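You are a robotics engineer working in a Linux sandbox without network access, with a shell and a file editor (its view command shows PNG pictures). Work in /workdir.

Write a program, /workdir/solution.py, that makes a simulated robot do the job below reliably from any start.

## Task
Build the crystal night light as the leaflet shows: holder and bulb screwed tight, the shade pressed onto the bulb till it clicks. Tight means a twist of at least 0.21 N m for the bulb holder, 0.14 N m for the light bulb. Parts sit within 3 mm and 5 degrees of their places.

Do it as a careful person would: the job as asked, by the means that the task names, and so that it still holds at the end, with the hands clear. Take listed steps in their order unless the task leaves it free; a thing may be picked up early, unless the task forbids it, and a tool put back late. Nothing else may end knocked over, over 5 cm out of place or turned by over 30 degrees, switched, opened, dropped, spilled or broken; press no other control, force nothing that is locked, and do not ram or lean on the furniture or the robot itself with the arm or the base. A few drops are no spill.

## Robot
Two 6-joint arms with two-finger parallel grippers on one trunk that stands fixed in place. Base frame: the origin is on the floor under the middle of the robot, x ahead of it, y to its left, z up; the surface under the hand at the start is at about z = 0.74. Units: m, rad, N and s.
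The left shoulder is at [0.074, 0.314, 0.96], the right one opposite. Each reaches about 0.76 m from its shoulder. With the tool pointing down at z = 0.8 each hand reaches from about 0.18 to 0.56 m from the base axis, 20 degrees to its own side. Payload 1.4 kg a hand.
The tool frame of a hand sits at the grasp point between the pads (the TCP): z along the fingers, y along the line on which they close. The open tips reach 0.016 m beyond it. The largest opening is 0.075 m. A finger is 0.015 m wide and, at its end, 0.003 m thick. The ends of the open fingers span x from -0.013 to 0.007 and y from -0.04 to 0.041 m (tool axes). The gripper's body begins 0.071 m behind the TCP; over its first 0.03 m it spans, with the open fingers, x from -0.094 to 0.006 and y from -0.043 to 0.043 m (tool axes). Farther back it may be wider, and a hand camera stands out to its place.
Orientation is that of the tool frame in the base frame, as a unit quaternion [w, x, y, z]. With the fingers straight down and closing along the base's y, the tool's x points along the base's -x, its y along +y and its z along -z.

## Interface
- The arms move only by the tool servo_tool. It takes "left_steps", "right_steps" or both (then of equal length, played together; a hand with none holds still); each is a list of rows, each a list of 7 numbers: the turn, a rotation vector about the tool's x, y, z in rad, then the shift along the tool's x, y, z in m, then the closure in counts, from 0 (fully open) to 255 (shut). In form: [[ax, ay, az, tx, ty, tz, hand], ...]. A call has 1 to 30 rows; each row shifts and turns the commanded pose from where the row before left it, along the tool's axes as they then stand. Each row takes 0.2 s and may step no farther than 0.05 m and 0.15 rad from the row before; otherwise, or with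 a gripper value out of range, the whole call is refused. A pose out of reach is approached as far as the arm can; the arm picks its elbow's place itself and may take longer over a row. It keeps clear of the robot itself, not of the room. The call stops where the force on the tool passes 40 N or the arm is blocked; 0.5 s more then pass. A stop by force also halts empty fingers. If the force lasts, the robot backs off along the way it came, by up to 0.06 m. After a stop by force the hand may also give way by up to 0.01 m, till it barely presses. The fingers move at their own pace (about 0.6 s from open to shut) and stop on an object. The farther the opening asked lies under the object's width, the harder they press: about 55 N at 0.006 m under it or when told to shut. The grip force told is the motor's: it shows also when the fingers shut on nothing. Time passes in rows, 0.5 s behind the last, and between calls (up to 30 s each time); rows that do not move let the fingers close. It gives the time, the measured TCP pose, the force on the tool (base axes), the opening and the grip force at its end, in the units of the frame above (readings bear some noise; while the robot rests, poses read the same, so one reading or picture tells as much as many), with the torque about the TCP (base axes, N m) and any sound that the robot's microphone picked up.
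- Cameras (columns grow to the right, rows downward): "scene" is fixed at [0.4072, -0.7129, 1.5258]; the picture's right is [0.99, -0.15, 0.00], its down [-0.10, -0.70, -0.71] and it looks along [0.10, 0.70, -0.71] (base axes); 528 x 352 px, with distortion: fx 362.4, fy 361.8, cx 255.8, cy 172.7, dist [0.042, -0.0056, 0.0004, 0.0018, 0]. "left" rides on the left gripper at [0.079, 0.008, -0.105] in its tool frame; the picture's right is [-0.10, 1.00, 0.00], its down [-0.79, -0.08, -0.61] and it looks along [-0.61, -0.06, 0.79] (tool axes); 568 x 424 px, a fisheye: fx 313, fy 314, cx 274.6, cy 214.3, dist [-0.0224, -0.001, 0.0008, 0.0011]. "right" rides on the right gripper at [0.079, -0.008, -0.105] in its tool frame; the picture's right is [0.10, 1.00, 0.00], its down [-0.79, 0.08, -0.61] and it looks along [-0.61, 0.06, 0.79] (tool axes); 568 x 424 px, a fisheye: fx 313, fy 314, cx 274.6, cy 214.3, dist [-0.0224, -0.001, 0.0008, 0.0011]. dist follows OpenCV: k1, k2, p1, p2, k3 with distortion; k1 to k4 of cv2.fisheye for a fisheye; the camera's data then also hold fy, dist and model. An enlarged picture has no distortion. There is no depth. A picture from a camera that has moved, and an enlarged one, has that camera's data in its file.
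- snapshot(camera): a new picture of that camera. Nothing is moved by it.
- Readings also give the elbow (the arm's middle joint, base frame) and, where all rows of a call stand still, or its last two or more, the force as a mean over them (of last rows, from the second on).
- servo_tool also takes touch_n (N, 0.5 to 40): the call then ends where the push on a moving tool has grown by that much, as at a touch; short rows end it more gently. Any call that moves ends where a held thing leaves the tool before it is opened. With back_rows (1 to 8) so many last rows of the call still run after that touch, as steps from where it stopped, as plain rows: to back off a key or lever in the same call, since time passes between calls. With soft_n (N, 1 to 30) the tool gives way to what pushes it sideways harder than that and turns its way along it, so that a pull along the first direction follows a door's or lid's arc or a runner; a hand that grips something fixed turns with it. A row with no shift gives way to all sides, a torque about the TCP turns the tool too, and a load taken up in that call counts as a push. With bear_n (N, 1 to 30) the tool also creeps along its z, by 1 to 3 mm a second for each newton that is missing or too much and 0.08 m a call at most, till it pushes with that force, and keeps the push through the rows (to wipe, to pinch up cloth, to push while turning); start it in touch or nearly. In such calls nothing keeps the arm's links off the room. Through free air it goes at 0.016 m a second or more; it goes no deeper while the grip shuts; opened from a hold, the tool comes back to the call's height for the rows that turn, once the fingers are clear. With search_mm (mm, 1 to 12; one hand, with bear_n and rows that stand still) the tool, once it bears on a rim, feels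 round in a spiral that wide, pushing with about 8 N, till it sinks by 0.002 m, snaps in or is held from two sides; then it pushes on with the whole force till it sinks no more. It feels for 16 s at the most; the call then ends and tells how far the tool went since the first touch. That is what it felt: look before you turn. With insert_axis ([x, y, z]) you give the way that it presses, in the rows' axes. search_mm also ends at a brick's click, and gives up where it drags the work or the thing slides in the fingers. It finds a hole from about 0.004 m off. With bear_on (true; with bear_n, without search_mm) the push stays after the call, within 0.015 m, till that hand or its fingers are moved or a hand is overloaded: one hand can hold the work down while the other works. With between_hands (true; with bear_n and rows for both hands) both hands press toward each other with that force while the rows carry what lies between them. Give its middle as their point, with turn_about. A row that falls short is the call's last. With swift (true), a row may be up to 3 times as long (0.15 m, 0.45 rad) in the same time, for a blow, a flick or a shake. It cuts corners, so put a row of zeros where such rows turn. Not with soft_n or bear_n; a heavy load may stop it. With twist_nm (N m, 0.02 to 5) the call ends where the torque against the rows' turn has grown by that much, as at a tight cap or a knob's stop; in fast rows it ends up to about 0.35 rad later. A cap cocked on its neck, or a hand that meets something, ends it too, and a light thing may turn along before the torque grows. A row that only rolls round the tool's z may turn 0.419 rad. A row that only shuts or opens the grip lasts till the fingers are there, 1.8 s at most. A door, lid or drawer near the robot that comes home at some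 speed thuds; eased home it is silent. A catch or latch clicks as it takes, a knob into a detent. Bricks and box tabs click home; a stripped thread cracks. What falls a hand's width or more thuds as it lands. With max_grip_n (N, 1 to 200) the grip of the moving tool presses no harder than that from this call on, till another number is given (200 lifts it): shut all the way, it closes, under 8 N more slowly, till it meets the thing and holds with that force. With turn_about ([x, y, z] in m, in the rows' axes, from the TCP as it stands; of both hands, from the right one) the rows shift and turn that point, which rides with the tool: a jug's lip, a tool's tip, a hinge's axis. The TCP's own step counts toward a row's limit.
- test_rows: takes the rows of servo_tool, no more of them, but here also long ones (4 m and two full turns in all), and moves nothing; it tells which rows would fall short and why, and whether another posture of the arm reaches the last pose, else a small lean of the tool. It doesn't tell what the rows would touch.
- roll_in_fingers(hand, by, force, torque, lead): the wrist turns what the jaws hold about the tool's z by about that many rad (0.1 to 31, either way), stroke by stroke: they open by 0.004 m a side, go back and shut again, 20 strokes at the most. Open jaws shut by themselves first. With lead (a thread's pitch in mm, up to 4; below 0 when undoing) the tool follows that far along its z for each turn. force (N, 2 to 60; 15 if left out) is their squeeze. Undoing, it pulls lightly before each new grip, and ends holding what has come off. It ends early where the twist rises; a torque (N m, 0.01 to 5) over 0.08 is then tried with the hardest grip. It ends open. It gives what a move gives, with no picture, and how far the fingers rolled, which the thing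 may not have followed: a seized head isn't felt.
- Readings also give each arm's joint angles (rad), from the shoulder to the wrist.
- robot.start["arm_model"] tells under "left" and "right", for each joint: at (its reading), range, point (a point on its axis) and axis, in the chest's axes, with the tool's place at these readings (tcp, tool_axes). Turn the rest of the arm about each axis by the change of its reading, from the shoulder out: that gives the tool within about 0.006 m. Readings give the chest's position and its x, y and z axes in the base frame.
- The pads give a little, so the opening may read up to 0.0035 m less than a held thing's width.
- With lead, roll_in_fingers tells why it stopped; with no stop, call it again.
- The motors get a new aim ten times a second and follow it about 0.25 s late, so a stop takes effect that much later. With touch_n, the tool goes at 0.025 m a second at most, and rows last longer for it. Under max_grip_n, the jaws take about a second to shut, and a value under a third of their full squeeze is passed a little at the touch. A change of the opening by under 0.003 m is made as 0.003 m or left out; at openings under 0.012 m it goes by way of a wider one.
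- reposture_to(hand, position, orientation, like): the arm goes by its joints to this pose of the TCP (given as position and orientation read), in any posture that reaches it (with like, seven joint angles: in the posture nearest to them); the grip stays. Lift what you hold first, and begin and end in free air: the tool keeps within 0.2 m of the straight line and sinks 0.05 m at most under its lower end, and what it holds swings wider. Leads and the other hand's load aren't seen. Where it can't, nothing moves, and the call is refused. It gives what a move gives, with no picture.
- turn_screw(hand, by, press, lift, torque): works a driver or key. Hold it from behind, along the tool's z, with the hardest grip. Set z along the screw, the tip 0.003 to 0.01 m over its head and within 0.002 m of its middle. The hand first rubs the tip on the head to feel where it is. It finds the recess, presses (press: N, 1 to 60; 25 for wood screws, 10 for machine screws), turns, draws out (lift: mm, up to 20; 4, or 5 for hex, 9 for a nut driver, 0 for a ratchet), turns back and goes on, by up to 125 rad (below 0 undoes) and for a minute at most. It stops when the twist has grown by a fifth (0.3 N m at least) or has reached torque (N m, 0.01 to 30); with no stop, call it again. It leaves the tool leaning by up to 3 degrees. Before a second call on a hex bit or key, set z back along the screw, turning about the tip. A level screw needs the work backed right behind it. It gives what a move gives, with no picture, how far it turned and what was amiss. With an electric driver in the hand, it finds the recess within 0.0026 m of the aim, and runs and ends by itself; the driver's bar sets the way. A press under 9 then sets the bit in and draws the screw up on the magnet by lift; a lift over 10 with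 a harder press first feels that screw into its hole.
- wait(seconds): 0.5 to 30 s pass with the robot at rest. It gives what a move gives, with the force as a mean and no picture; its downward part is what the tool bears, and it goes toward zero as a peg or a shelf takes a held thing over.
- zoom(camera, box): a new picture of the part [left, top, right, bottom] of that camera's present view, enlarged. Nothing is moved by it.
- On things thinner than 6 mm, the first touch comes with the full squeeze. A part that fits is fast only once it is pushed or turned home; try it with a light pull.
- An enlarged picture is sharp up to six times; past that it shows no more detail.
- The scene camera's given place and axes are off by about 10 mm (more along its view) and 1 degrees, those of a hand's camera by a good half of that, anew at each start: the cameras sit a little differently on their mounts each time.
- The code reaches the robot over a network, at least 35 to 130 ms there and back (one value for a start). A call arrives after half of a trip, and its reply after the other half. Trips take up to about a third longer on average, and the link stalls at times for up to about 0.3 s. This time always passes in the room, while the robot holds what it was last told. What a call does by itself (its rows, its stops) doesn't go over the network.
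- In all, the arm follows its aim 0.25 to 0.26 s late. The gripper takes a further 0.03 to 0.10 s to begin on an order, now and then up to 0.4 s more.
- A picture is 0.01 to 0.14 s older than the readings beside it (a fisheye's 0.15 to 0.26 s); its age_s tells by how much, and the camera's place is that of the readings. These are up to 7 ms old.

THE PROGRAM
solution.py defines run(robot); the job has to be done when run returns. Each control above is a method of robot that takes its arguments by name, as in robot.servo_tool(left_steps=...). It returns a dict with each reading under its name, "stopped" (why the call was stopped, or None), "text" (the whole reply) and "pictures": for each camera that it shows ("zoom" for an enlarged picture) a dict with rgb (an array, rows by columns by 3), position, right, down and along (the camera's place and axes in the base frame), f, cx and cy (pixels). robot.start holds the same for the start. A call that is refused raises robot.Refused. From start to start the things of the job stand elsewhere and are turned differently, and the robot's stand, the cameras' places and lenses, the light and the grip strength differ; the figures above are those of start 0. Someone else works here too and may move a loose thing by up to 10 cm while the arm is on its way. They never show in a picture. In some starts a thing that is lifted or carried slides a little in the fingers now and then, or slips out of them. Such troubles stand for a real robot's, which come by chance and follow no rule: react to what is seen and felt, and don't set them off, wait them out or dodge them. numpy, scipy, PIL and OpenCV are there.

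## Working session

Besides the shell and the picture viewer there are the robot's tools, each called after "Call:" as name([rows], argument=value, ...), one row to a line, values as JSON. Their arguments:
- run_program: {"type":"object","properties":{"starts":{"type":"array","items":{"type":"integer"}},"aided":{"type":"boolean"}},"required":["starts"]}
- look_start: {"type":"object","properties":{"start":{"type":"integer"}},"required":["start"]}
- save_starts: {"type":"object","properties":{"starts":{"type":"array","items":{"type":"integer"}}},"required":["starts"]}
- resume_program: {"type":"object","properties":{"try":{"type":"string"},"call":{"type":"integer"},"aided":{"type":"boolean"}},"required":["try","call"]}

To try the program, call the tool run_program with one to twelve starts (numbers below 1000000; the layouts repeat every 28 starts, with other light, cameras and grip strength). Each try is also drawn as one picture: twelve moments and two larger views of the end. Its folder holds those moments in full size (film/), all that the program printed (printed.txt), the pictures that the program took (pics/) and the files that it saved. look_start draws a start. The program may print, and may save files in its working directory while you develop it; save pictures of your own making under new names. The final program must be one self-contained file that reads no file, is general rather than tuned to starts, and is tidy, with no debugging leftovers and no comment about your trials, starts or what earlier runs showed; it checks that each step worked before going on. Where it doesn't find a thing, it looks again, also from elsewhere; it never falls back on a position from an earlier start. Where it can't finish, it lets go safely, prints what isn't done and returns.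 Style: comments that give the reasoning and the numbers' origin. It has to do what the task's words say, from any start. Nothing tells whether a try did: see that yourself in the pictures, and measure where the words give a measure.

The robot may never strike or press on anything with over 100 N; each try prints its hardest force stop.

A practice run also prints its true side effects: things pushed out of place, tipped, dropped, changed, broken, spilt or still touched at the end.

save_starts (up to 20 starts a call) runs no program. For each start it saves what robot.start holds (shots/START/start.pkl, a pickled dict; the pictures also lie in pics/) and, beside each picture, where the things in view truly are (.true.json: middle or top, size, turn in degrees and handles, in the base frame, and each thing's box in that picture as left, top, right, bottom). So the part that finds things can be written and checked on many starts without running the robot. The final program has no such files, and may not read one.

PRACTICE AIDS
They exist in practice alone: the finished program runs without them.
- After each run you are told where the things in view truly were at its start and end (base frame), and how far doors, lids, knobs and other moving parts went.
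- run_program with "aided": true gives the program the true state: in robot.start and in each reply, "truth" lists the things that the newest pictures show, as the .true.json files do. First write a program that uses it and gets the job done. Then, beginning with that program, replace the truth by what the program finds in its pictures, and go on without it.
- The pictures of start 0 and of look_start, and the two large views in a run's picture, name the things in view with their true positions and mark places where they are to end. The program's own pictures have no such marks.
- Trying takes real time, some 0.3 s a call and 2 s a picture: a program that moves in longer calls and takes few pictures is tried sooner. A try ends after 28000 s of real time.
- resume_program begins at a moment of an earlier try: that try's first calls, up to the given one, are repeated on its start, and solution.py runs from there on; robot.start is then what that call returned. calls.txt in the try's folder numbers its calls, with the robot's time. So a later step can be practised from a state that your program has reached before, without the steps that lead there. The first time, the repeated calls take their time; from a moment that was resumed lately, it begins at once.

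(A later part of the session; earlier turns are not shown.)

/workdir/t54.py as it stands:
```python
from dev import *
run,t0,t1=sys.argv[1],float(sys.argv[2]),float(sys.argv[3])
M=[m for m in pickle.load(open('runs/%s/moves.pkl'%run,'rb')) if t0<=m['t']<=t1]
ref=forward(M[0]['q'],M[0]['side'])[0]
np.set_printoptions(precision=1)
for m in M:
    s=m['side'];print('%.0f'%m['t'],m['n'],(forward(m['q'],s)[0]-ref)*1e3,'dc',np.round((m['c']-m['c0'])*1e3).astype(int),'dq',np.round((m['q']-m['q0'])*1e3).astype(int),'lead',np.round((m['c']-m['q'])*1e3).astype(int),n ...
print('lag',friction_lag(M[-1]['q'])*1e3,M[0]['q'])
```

```bash
cd /workdir && for r in 112 113 116 117 118 119 121 122 126 129; do echo "== $r"; grep -A1 -B1 "   on \[" runs/041_start$r/log.txt | grep -v "^--" | sed 's/TRUTH//; s/ y-\?[0-9]*;//g' | awk '{$1="";printf "%s", $0} NR%3==0{printf "\n"}' | cut -c1-150; done; python3 t54.py 041_start113 642 653
```

```text
== 112
 step 0.9519 on [1.3 2.7 0.3] t foot [385 -28 839] t1 holder [385 -26 949] t1
 step 0.9908 on [1.2 1.9 1.8] t foot [384 -33 838] t1 t bulb [384 -31 989] t1
== 113
 step 1.439 on [1.7 1.1 5.9] t foot [ 399 -109 838] t0 holder [ 400 -108 954] t2
 step 0.9999 on [0.4 1.2 6.1] t foot [ 398 -110 838] t0 holder [ 399 -109 954] t2
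 step 1.704 on [2.2 0.9 6.9] t foot [ 398 -110 838] t0 holder [ 401 -109 955] t2
 step 0.5091 on [-0.8 0.3 -0.3] t foot [ 398 -110 838] t0 holder [ 398 -110 948] t0
 step 0.9233 on [0.7 0.7 4.4] t foot [ 393 -113 838] t0 t bulb [ 394 -112 992] t1
 step 0.5296 on [1.5 0.7 4.3] t foot [ 393 -113 838] t0 t bulb [ 395 -112 992] t1
 step 0.6318 on [0.5 0.6 1. ] t foot [ 394 -113 838] t0 t bulb [ 394 -112 989] t0
== 116
 step 0.786 on [ 1.4 -0.1 -0.3] t foot [337 26 838] t0 holder [337 25 948] t0
 step 0.5116 on [0.8 1.1 1.9] t foot [337 24 838] t0 t bulb [336 26 989] t1
== 117
 step 0.6075 on [0.9 3.1 4.5] t foot [300 -28 838] t0 holder [300 -26 953] t3
 step 0.5359 on [-0.8 0.7 -0.6] t foot [300 -29 838] t0 holder [300 -28 948] t0
 step 0.9542 on [1. 1.4 1.4] t foot [295 -30 838] t0 t bulb [295 -29 989] t0
== 118
 step 0.4427 on [ 0.6 0.5 -1. ] t foot [330 9 838] t0 holder [330 8 948] t0
 step 0.6399 on [0.8 1.4 1.1] t foot [330 8 838] t0 t bulb [329 9 989] t1
== 119
 step 0.4422 on [-0. 0.9 0.6] t foot [314 24 838] t0 holder [314 24 948] t0
 step 0.9944 on [-0.1 0.7 2.2] t foot [315 19 838] t0 t bulb [315 20 989] t0
== 121
 step 0.8185 on [1.8 0.7 4.8] t foot [332 -99 838] t0 holder [332 -98 954] t2
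 step 3.413 on [ 0.7 -0.6 -0.5] t foot [ 332 -100 838] t0 holder [ 332 -100 948] t0
 step 1.556 on [ 0.8 -0.4 1.5] t foot [ 327 -101 838] t0 t bulb [ 327 -101 988] t0
== 122
 step 0.6055 on [ 0.3 0.5 -0.2] t foot [362 -91 838] t0 holder [362 -91 948] t0
 step 0.1747 on [2.5 3.5 2.6] t foot [362 -94 839] t1 t bulb [363 -92 989] t1
== 126
 step 0.4477 on [ 0.8 -0.2 -0.8] t foot [399 -53 838] t0 holder [399 -53 948] t0
 step 0.5674 on [0.2 0.7 0.3] t foot [399 -56 838] t0 t bulb [399 -55 989] t0
== 129
 step 0.6402 on [ 0.5 -0.2 -0.2] t foot [396 -53 838] t0 holder [396 -53 948] t0
 step 0.8485 on [ 1. -1. 1.3] t foot [393 -55 838] t0 t bulb [393 -54 989] t0
643 1 [0. 0. 0.] dc [  0  25   9 -29   2   0] dq [  0  28  11 -33   1   0] lead [ 12  10  13 -18  14 -21] [-0.1 -0.8  1.7]
644 2 [ 0.9  0.5 -4.2] dc [  2  23   0  -9   0 -14] dq [  2  17   0  -9   0 -14] lead [ 12  17  13 -18  14 -21] [-1.3 -1.   1.9]
645 2 [ 1.7  0.6 -4.5] dc [0 9 0 0 0 0] dq [  0   6   0 -11   0  -2] lead [ 12  19  13  -7  14 -19] [-3.4 -1.5  4.2]
646 2 [ 1.6  0.6 -4.7] dc [ 0  0  0 44  0  0] dq [0 0 0 2 0 0] lead [ 12  19  13  35  14 -19] [-1.7 -2.5  3.2]
647 2 [ 1.6  0.6 -4.7] dc [ 0  0  0 14  0  0] dq [0 0 0 0 0 0] lead [ 12  19  13  49  14 -19] [-2.1 -1.9  5.1]
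649 2 [ 1.6  0.6 -4.7] dc [ 0  0  0 14  0  0] dq [0 0 0 0 0 0] lead [ 12  19  13  63  14 -19] [-1.8 -1.7  3.8]
650 2 [ 1.4  0.5 -5. ] dc [ 0  0  0 14  0  0] dq [0 0 0 2 0 0] lead [ 12  19  13  75  14 -19] [-1.3 -1.6  4. ]
652 4 [ 2.   1.1 -5.7] dc [ -21   43   20 -178    0   47] dq [  -3   40   17 -114   -9   28] lead [-7 22 16 11 23  0] [-2.5 -1.4  5.3]
lag [ 8.  14.3 16.  27.1 13.  12. ] [ 0.1  0.   2.6 -1.   0.5 -0.1]
```

```bash
cd /workdir && wc -l src/*.py && cat mk.sh
```

```text
    80 src/a_geo.py
   138 src/b_shapes.py
   216 src/c_view.py
   182 src/d_kin.py
     1 src/e0.py
     9 src/e1.py
    15 src/e10.py
     5 src/e11.py
    21 src/e12.py
    16 src/e13.py
    15 src/e14.py
    29 src/e15.py
     3 src/e16.py
    39 src/e17.py
    40 src/e18.py
    20 src/e19.py
    14 src/e2.py
    10 src/e20.py
    24 src/e21.py
    20 src/e22.py
    28 src/e3.py
    22 src/e4.py
    31 src/e5.py
    17 src/e6.py
    25 src/e7.py
     9 src/e8.py
    16 src/e9.py
   106 src/e_room.py
   342 src/f_arm.py
   123 src/g_eyes.py
   395 src/ga_map.py
   234 src/h_hands.py
   217 src/i_build.py
   215 src/j_screw.py
   166 src/k_shade.py
    60 src/l_job.py
    30 src/x0.py
    84 src/x1.py
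    82 src/x2.py
  3099 total
#!/bin/sh
export LC_ALL=C; cd /workdir; cat src/[a-w]*_*.py src/x2.py src/$1.py > solution.py; python3 -m py_compile solution.py
```

```bash
cd /workdir && cat src/a_geo.py src/b_shapes.py src/d_kin.py
```

```text
from itertools import chain, product

import cv2
import numpy as np
from scipy.optimize import least_squares
from scipy.spatial.transform import Rotation

# ----------------------------------------------------------------------------------------------
# Geometry
# ----------------------------------------------------------------------------------------------
UP = np.array([0.0, 0.0, 1.0])
DEG = np.pi / 180


def norm(v):
    return float(np.sqrt(np.dot(v, v)))


def unit(v):
    v = np.asarray(v, float)
    return v / (np.linalg.norm(v, axis=-1, keepdims=True) + 1e-12)


def cross(a, b):
    return np.array([a[1] * b[2] - a[2] * b[1], a[2] * b[0] - a[0] * b[2], a[0] * b[1] - a[1] * b[0]])


def turn(v):
    """Rotation matrix of a rotation vector."""
    t = norm(v)
    if t < 1e-12:
        return np.eye(3)
    x, y, z = np.asarray(v) / t
    k = np.array([[0, -z, y], [z, 0, -x], [-y, x, 0]])
    return np.eye(3) + np.sin(t) * k + (1 - np.cos(t)) * k @ k


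def rotvec(m):
    return Rotation.from_matrix(m).as_rotvec()


def angle(a, b):
    return float(np.arctan2(norm(cross(a, b)), np.dot(a, b)))


def swing(a, b):
    """The smallest rotation that takes direction a to direction b."""
    return turn(unit(cross(a, b)) * angle(a, b))


def across(a):
    """Two unit vectors at right angles to a and to each other."""
    e = unit(cross(a, [1.0, 0, 0] if abs(a[0]) < 0.8 else [0, 1.0, 0]))
    return e, cross(a, e)


def leaning(tilt, azimuth):
    return np.array([np.sin(tilt) * np.cos(azimuth), np.sin(tilt) * np.sin(azimuth), np.cos(tilt)])


def tilted(tilts, step):
    """Axes at those tilts (degrees) in all directions, about step degrees apart."""
    return [leaning(t * DEG, a) for t in tilts
            for a in np.linspace(0, 2 * np.pi, max(1, int(360 * np.sin(t * DEG) / step)), endpoint=False)]


def flat(v):
    return np.asarray(v) * [1.0, 1.0, 0.0]


def over_by(value, limit):
    """By how much a value exceeds a limit, or 0."""
    return np.maximum(value - limit, 0)


def nearest_rotation(m):
    u, _, v = np.linalg.svd(m)
    return u @ v


# ----------------------------------------------------------------------------------------------
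# Shapes.  Every part is turned on a lathe, so a profile describes it: points (r, z) in mm from
# the middle of its height, running up the outside; z points up in the finished lamp.  A third
# number marks a corner that shows as a line even where it is not part of the silhouette (or,
# if negative, one that is not there at all).
# ----------------------------------------------------------------------------------------------
class Shape:
    def __init__(self, name, profile, size=None):
        self.name = name
        self.r, self.z = np.array([p[:2] for p in profile], float).T * 1e-3
        self.sharp = np.array([p[2] if len(p) > 2 else 0 for p in profile], float)
        self.radius, self.top, self.bottom = self.r.max(), self.z.max(), self.z.min()
        self.reach = np.hypot(self.r, self.z).max()
        self.size = size or self.reach  # radius of what a close look has to take in

    def contains(self, r, z):
        """Whether points, given by radius and height, lie inside the profile (crossing count)."""
        r0, z0, r1, z1 = self.r, self.z, np.roll(self.r, -1), np.roll(self.z, -1)
        inside = np.zeros(r.shape, bool)
        for k in np.flatnonzero(z0 != z1):
            at = r0[k] + (z - z0[k]) * (r1[k] - r0[k]) / (z1[k] - z0[k])
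            inside ^= ((z0[k] > z) != (z1[k] > z)) & (r < at)
        return inside

    def depth(self, axis):
        """How far the part reaches below its middle when its axis points that way."""
        return float(np.max(self.r * np.hypot(axis[0], axis[1]) - self.z * axis[2]))

    def hides(self, points, eye, centre, axis):
        """Whether the part lies on the way from each point to the eye."""
        way = unit(eye - points)
        rel = points - centre
        mid = -np.sum(rel * way, 1)
        t = np.maximum(mid[:, None] + self.reach * np.linspace(-1, 1, 25), 0.002)
        x = rel[:, None] + way[:, None] * t[..., None]
        z = x @ axis
        r = np.sqrt(np.maximum(np.sum(x * x, 2) - z * z, 0))
        return (self.contains(r + 3e-4, z + 3e-4) & self.contains(r + 3e-4, z - 3e-4)).any(1)

    def outline(self, centre, axis, eye, step):
        """Points, tangents and weights of the lines that the part shows to an eye."""
        v = eye - centre
        h = v @ axis
        rho = norm(v - h * axis) + 1e-9
        e1 = (v - h * axis) / rho if rho > 1e-6 else across(axis)[0]
        e2 = cross(axis, e1)
        r, z = self.r, self.z
        nr, nz = np.roll(z, -1) - z, r - np.roll(r, -1)
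        limit = nr * r - nz * (h - z)  # a face is seen where nr * rho * cos(phi) exceeds this

        # Circles: at sharp corners, and wherever a seen face borders on one that is turned away.
        count = np.where(r > 0, np.maximum(6, 2 * np.pi * r / step), 0).astype(int)
        k = np.repeat(np.arange(len(r)), count)
        phi = (np.arange(len(k)) - (np.cumsum(count) - count)[k] + 0.5) / count[k] * 2 * np.pi
        after = nr[k] * rho * np.cos(phi) > limit[k]
        before = nr[k - 1] * rho * np.cos(phi) > limit[k - 1]
        convex = (nr[k - 1] * nz[k] - nz[k - 1] * nr[k]) > 0
        weight = np.where(after & before, self.sharp[k], (after != before) & convex & (self.sharp[k] >= 0))
        k, phi, weight = k[weight > 0], phi[weight > 0], weight[weight > 0]
        rr, zz, dr, dz, dphi = [r[k]], [z[k]], [0 * phi], [0 * phi], [1 + 0 * phi]
        phis, weights = [phi], [weight]

        # Straight silhouettes of the cones and cylinders.
        for k in np.flatnonzero((nr > 0) & (np.abs(limit) < nr * rho)):
            n = int(np.hypot(nr[k], nz[k]) / step + 0.7)
            s = np.tile((np.arange(n) + 0.5) / max(n, 1), 2)
            phis.append(np.repeat([1.0, -1.0], n) * np.arccos(limit[k] / (nr[k] * rho)))
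            for values, new in ((rr, r[k] - s * nz[k]), (zz, z[k] + s * nr[k]), (dr, 0 * s - nz[k]),
                                (dz, 0 * s + nr[k]), (dphi, 0 * s), (weights, 0 * s + 1)):
                values.append(new)
        rr, zz, dr, dz, dphi, phi = (np.concatenate(a)[:, None] for a in (rr, zz, dr, dz, dphi, phis))
        out = np.cos(phi) * e1 + np.sin(phi) * e2
        points = centre + rr * out + zz * axis
        tangents = unit(dr * out + dz * axis + dphi * (np.cos(phi) * e2 - np.sin(phi) * e1))
        seen = ~self.hides(points, eye, centre, axis)
        return points[seen], tangents[seen], np.concatenate(weights)[seen]


class Fingertip:
    """The outline of a finger's end as the hand's camera sees it, from the pad's near corner (mm)."""
    name, radius, reach = "fingertip", 0.02, 0.03
    CORNER = np.array([0.0056, 0, 0.016])
    LINE = np.array([(-19, 0, 0.35), (-7.3, 0, 13.5), (-4.7, 0, 16.1), (5.6, 0, 16), (6.2, 1, 15.6), (6.2, 1.9, 16.15),
                     (6.2, 2.76, 15.44), (6.2, 7.45, -11.1), (6.2, 9.8, -16.9)]) * 1e-3 - CORNER

    def __init__(self, rot, sign):
        self.line = self.LINE * [1, sign, 1] @ rot.T

    def outline(self, centre, axis, eye, step):
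        counts = [int(norm(b - a) / step * 2) + 1 for a, b in zip(self.line, self.line[1:])]
        points = [np.linspace(a, b, 2 * n + 1)[1::2] for a, b, n in zip(self.line, self.line[1:], counts)]
        return centre + np.concatenate(points), np.repeat(unit(np.diff(self.line, axis=0)), counts, 0), np.ones(sum(counts))


def arc(radius, z, first, last, n):
    return [(radius * np.cos(a), z + radius * np.sin(a)) for a in np.linspace(first, last, n)]


def bored(outside):
    """Adds the 11 mm through hole, with its 1 mm chamfer at each end, to a profile."""
    lo, hi = outside[0][1], outside[-1][1]
    return [(5.5, lo + 1, 0.7), (6.5, lo, 0.5)] + outside + [(6.5, hi, 0.5), (5.5, hi - 1, 0.7)]


def ball(radius, half):
    a = np.arcsin(half / radius)
    return bored(arc(radius, 0, -a, a, 17))


COLLAR = Shape("bronze collar", bored([(17, -6, 1), (17, 2, 0.7), (12, 6)]))
LARGE_BALL = Shape("large crystal ball", ball(23, 21))
BEAD = Shape("brass bead", bored([(9, -6), (12, -4, 0.7), (12, 4, 0.7), (9, 6)]))
SMALL_BALL = Shape("small crystal ball", ball(18.5, 16.5))
DISH = Shape("drip dish", bored([(11, -11), (34, -5.1), (34, -4.1, 1), (10.9, -8.4, 0.3), (10.9, 11, 1)]))
SLEEVE = Shape("candle sleeve", bored([(11, -18.8, 1), (11, 18.8, 1)]))
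HOLDER = Shape("bulb holder", [(0, -9), (5.35, -9), (5.35, -17.9, 0.5), (6.35, -18.9, 0.5), (11, -18.9, 0.5),
                               (15, -14.9, 0.5), (15, 3.7, 0.7), (15, 18.9, 1), (8.2, 18.9, 0.3), (7.2, 17.9, 0.5),
                               (7.2, 9), (0, 9)])
BULB = Shape("light bulb", [(0, -35.1), (4.4, -35.1), (6.5, -30.8), (6.5, -19.7, 0.3), (7.9, -18.2), (10.9, -8.2)]
             + arc(20.9, 14.2, -46.5 * DEG, 90 * DEG, 17))
SHADE = Shape("small lampshade", [(0, -47), (61.5, -47), (60, -43, 1), (42.2, 25.7, 1), (40.2, 30, 1), (0, 30)])
# The foot's heights count from the table.
FOOT = Shape("night light foot", [(0, 0), (52, 0), (52, 9, 0.7), (46.3, 10.4, 0.5), (44.1, 16.5, 0.7), (15, 24),
                                  (5, 24), (5, 194), (4, 196), (0, 196)], 0.055)
# The rod's upper end, from its tip: 12 mm of thread, then the plain shaft.
ROD = Shape("rod", [(0, -36), (5, -36, -1), (5, -11.9, 1), (4.9, -11.4), (4.9, -2.5), (3.95, 0, 1), (0, 0)], 0.02)
SHAFT = Shape("rod", [(0, -15), (5, -15, -1), (5, 15, -1), (0, 15)])
# Sleeve, holder and bulb as one, from the holder's middle: so tall a shape tells its distance well.
CANDLE = Shape("candle", [(0, -57), (11, -57, 1), (11, -18.9, 0.5), (15, -14.9, 0.5), (15, 3.7, 0.7), (15, 18.9, 1),
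                          (7.9, 18.9), (10.9, 29.8)] + arc(20.9, 52.2, -46.5 * DEG, 90 * DEG, 17))
STACK = [COLLAR, LARGE_BALL, BEAD, SMALL_BALL, DISH, SLEEVE]  # in the leaflet's order
BALLS = (LARGE_BALL, SMALL_BALL)
# Heights over the table in the finished lamp (m): the rod's tip, and the middle of each part.
ROD_TOP = 0.196
HEIGHTS = {FOOT: 0.0, COLLAR: 0.030, LARGE_BALL: 0.057, BEAD: 0.084, SMALL_BALL: 0.1065, DISH: 0.134,
           SLEEVE: 0.1638, HOLDER: 0.202, BULB: 0.240, SHADE: 0.266}


# ----------------------------------------------------------------------------------------------
# Kinematics.  The figures are the left arm's model from robot.start["arm_model"], turned back to
# zero readings; the right arm is its mirror image.
# ----------------------------------------------------------------------------------------------
JOINT_POINTS = np.array([[0.06, 0.3, 0.9191], [0.08, 0.3, 0.96], [0.08, 0.3, 1.224],
                         [0.02, 0.3, 1.469], [-0.0195, 0.3, 1.543], [0.02, 0.2648, 1.543]])
JOINT_AXES = np.array([[0, 0, -1.0], [0, 1, 0], [0, 1, 0], [0, 1, 0], [-1, 0, 0], [0, 1, 0]])
TCP_AT_ZERO = np.array([0.064, 0.1338, 1.543])
TOOL_AT_ZERO = np.array([[1.0, 0, 0], [0, 0, -1], [0, 1, 0]])
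JOINT_LOW = np.array([-2.583, -1.536, 0.035, -1.536, 0.035, -2.059])
JOINT_HIGH = np.array([3.019, 2.059, 3.054, 1.536, 3.107, 2.059])
MIRROR = {"left": np.array([1.0, 1, 1]), "right": np.array([1.0, -1, 1])}
SKEW = np.array([np.cross(np.eye(3), a) for a in JOINT_AXES])


def forward(q, side):
    """TCP, tool axes and joint points for one set of joint angles or for many."""
    q = np.asarray(q, float)
    rot = np.broadcast_to(np.eye(3), q.shape[:-1] + (3, 3))
    shift = np.zeros(q.shape[:-1] + (3,))
    points = []
    for i, (at, k) in enumerate(zip(JOINT_POINTS, SKEW)):
        points.append(rot @ at + shift)
        t = q[..., i, None, None]
        rot = rot @ (np.eye(3) + np.sin(t) * k + (1 - np.cos(t)) * (k @ k))
        shift = points[-1] - rot @ at
    m = MIRROR[side]
    return (rot @ TCP_AT_ZERO + shift) * m, rot @ TOOL_AT_ZERO * np.outer(m, m), np.stack(points, -2) * m


def inverse(p, rot, side):
    """Joint angles with the elbow up, for one pose or for many; NaN beyond the arm's length."""
    m = MIRROR[side]
    p, rot = np.asarray(p) * m, rot * np.outer(m, m)
    wrist = p - 0.044 * rot[..., 0] - 0.1662 * rot[..., 2] - [0.06, 0.3, 0.96]
    base = np.arctan2(wrist[..., 1], wrist[..., 0])
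    c, s = np.cos(base)[..., None], np.sin(base)[..., None]
    out, side_way, up = c * rot[..., 0, :] + s * rot[..., 1, :], c * rot[..., 1, :] - s * rot[..., 0, :], rot[..., 2, :]
    bend = np.arctan2(out[..., 2], up[..., 2]) % (2 * np.pi)
    x = np.hypot(wrist[..., 0], wrist[..., 1]) - 0.074 * np.sin(bend) - 0.02
    z = wrist[..., 2] - 0.074 * np.cos(bend)
    upper, fore = 0.264, np.hypot(0.06, 0.245)
    cos_elbow = (x * x + z * z - upper ** 2 - fore ** 2) / (2 * upper * fore)
    elbow = np.where(np.abs(cos_elbow) < 0.96, np.arccos(np.clip(cos_elbow, -1, 1)), np.nan)
    q2 = np.arctan2(x, z) - np.arctan2(fore * np.sin(elbow), upper + fore * cos_elbow)
    q3 = elbow + np.arctan2(0.06, 0.245)
    level = np.cos(bend)[..., None] * out - np.sin(bend)[..., None] * up
    return np.stack([-base, q2, q3, bend - q2 - q3, np.arccos(np.clip(-side_way[..., 2], -1, 1)),
                     np.arctan2(level[..., 1], level[..., 0])], -1)


def jacobian(q, side):
    """How the TCP shifts and the tool turns with each joint."""
    p, rot, _ = forward(q, side)
    ps, rots, _ = forward(q + 1e-5 * np.eye(6), side)
    return np.c_[ps - p, rotvec(rots @ rot.T)].T / 1e-5


def joint_room(q):
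    """Distance to the nearest joint stop (rad); negative where a pose is out of reach."""
    return np.nan_to_num(np.minimum(q - JOINT_LOW, JOINT_HIGH - q).min(-1), nan=-1.0)


def attitude(yaw, lean):
    """Tool axes: the fingers lean from straight down toward the heading yaw, the camera under them."""
    return turn(UP * yaw) @ np.diag([-1.0, 1, -1]) @ turn([0, -lean, 0])


def friction_lag(q):
    """How far each joint trails its command (rad).  The lag grows with the weight on the joint."""
    tcp, rot, points = forward(q, "left")
    out = np.stack([np.cos(q[..., 0]), -np.sin(q[..., 0]), 0 * q[..., 0]], -1)
    hand = tcp - rot @ [0.044, 0, 0.1]
    shoulder = np.abs(np.sum((0.5 * hand + 0.5 * points[..., 2, :] - points[..., 1, :]) * out, -1))
    wrist = np.abs(np.sum((hand - points[..., 3, :]) * out, -1))
    one = np.ones_like(wrist)
    return np.stack([0.008 * one, 0.005 + 0.06 * shoulder, 0.016 * one, 0.010 + 0.16 * wrist,
                     0.013 * one, 0.012 * one], -1)


# Measured with the hand's camera against small steps of each joint (rad): half the play between
# a reading and its link, and how far a joint that breaks loose may miss its aim.
PLAY = np.array([3.2, 1.2, 1.0, 1.2, 1.5, 1.0]) * 1e-3
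JUMP = np.array([1.2, 3, 4, 4, 4, 2]) * 1e-3
# A joint pulls toward its command like a spring (N m/rad); one that trails by 0.24 rad counts as blocked.
STIFFNESS = np.array([80.0, 80, 80, 10, 10, 10])
MOST_LEAD = 0.225


# ----------------------------------------------------------------------------------------------
# Calibration.  The readings come from the motors, so each arm is modelled with an offset at each
# joint, a shift of its base and an error in its camera's mount (15 numbers).  They are fitted to
# everything the camera has seen: things that stand still, the table's level and the fingertips.
# ----------------------------------------------------------------------------------------------
class Mark:
    """Stands for a thing as long as it stays in one place, whose height is known within doubt (m)."""

    def __init__(self, height, doubt):
        self.height, self.doubt = height, doubt


class Calibration:
    # Expected sizes of the errors, from the robot's description: 2 to 6 degrees and some
    # millimetres at the fingertips; 6 mm and 0.6 degrees at the camera.
    SPREAD = np.r_[np.array([1.0, 2, 2, 3.5, 3, 3]) * DEG, [0.008] * 3, [0.007] * 3, [0.7 * DEG] * 3]
    MIDDLE = np.array([0, 0.1, 1.9, 1.14, 1.57, 0])

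    def __init__(self, side, mount_place, mount_axes):
        self.side, self.mount_place, self.mount_axes = side, mount_place, mount_axes
        self.set(np.zeros(15))
        self.sightings, self.plumbs, self.tips = [], [], []

    def set(self, x):
        self.x = x
        self.shift = x[6:9] + forward(self.MIDDLE, self.side)[0] - forward(self.MIDDLE + x[:6], self.side)[0]
        self.eye, self.axes = self.mount_place + x[9:12], turn(x[12:]) @ self.mount_axes

    def tool(self, q):
        p, rot, _ = forward(q + self.x[:6], self.side)
        return p + self.shift, rot

    def joints(self, p, rot):
        return inverse(p - self.shift, rot, self.side) - self.x[:6]

    def camera(self, q):
        p, rot = self.tool(q)
        return p + rot @ self.eye, rot @ self.axes

    def readings(self, picture):
        """The joint readings behind a picture; its camera pose has more digits than they do."""
        rot = nearest_rotation(np.c_[picture["right"], picture["down"], picture["along"]]) @ self.mount_axes.T
        return inverse(picture["position"] - rot @ self.mount_place, rot, self.side)

    def note(self, view, fit, mark):
        """Files a sighting of a thing that stands at the same place as long as it has this mark."""
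        spread = np.linalg.inv(fit.info + np.diag([0.02 ** -2] * 3 + [0.1 ** -2] * 3))[:3, :3]
        d = fit.centre - view.eye
        # The joints' play leaves about 0.6 mm; an edge may lie 0.8 px off, which tells on the distance.
        far = 0.005 + 0.8 / (fit.shape.radius * view.scale(fit.centre))
        spread = spread + 0.0006 ** 2 * np.eye(3) + far ** 2 * np.outer(d, d)
        root = np.linalg.cholesky(np.linalg.inv(view.axes.T @ spread @ view.axes)).T
        self.sightings.append((view.q, view.axes.T @ d, root, mark))
        if fit.shape is FOOT:
            # The foot stands plumb, which tells how the camera is tilted.
            spread = np.linalg.inv(fit.info + np.diag([0.02 ** -2] * 3 + [0.1 ** -2] * 3))[3:, 3:]
            t = np.cross(np.eye(3), fit.axis) @ view.axes
            root = np.linalg.cholesky(np.linalg.inv(t.T @ spread @ t + 0.006 ** 2 * np.eye(3))).T
            self.plumbs.append((view.q, view.axes.T @ fit.axis, root))

    def forget(self, mark):
        self.sightings = [row for row in self.sightings if row[3] is not mark]

    def solve(self):
        """Refits the model; gives the place of each mark."""
        def columns(rows, *shapes):
            return [np.array([row[i] for row in rows]).reshape(-1, *shape) for i, shape in enumerate(shapes)]

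        marks = list(dict.fromkeys(row[3] for row in self.sightings))
        index = np.array([marks.index(row[3]) for row in self.sightings], int)
        height, doubt = columns([(m.height, m.doubt) for m in marks], (), ())
        q, seen, root = columns(self.sightings, (6,), (3,), (3, 3))
        plumb_q, plumb, plumb_root = columns(self.plumbs, (6,), (3,), (3, 3))
        tip, tip_ray = columns(self.tips, (3,), (3,))

        def misfit(x):
            self.set(x[:15])
            eye, axes = self.camera(q)
            places = x[15:].reshape(-1, 3)
            gap = np.einsum("nij,nj->ni", root, np.einsum("nji,nj->ni", axes, places[index] - eye) - seen)
            lean = np.einsum("nij,nj->ni", plumb_root, self.camera(plumb_q)[1][:, 2] - plumb)
            fingers = (unit((tip - self.eye) @ self.axes) - tip_ray) / 0.002
            soft = np.r_[gap.ravel(), lean.ravel(), (places[:, 2] - height) / doubt]  # a misfit among these counts little
            return np.r_[soft / (1 + (soft / 2.5) ** 2) ** 0.25, fingers.ravel(), x[:15] / self.SPREAD]

        eye, axes = self.camera(q)
        guess = eye + np.einsum("nij,nj->ni", axes, seen)
        start = np.concatenate([self.x] + [np.median(guess[index == i], 0) for i in range(len(marks))])
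        result = least_squares(misfit, start, x_scale=np.r_[self.SPREAD, [0.005] * 3 * len(marks)], max_nfev=40)
        self.set(result.x[:15])
        return dict(zip(marks, result.x[15:].reshape(-1, 3)))
```

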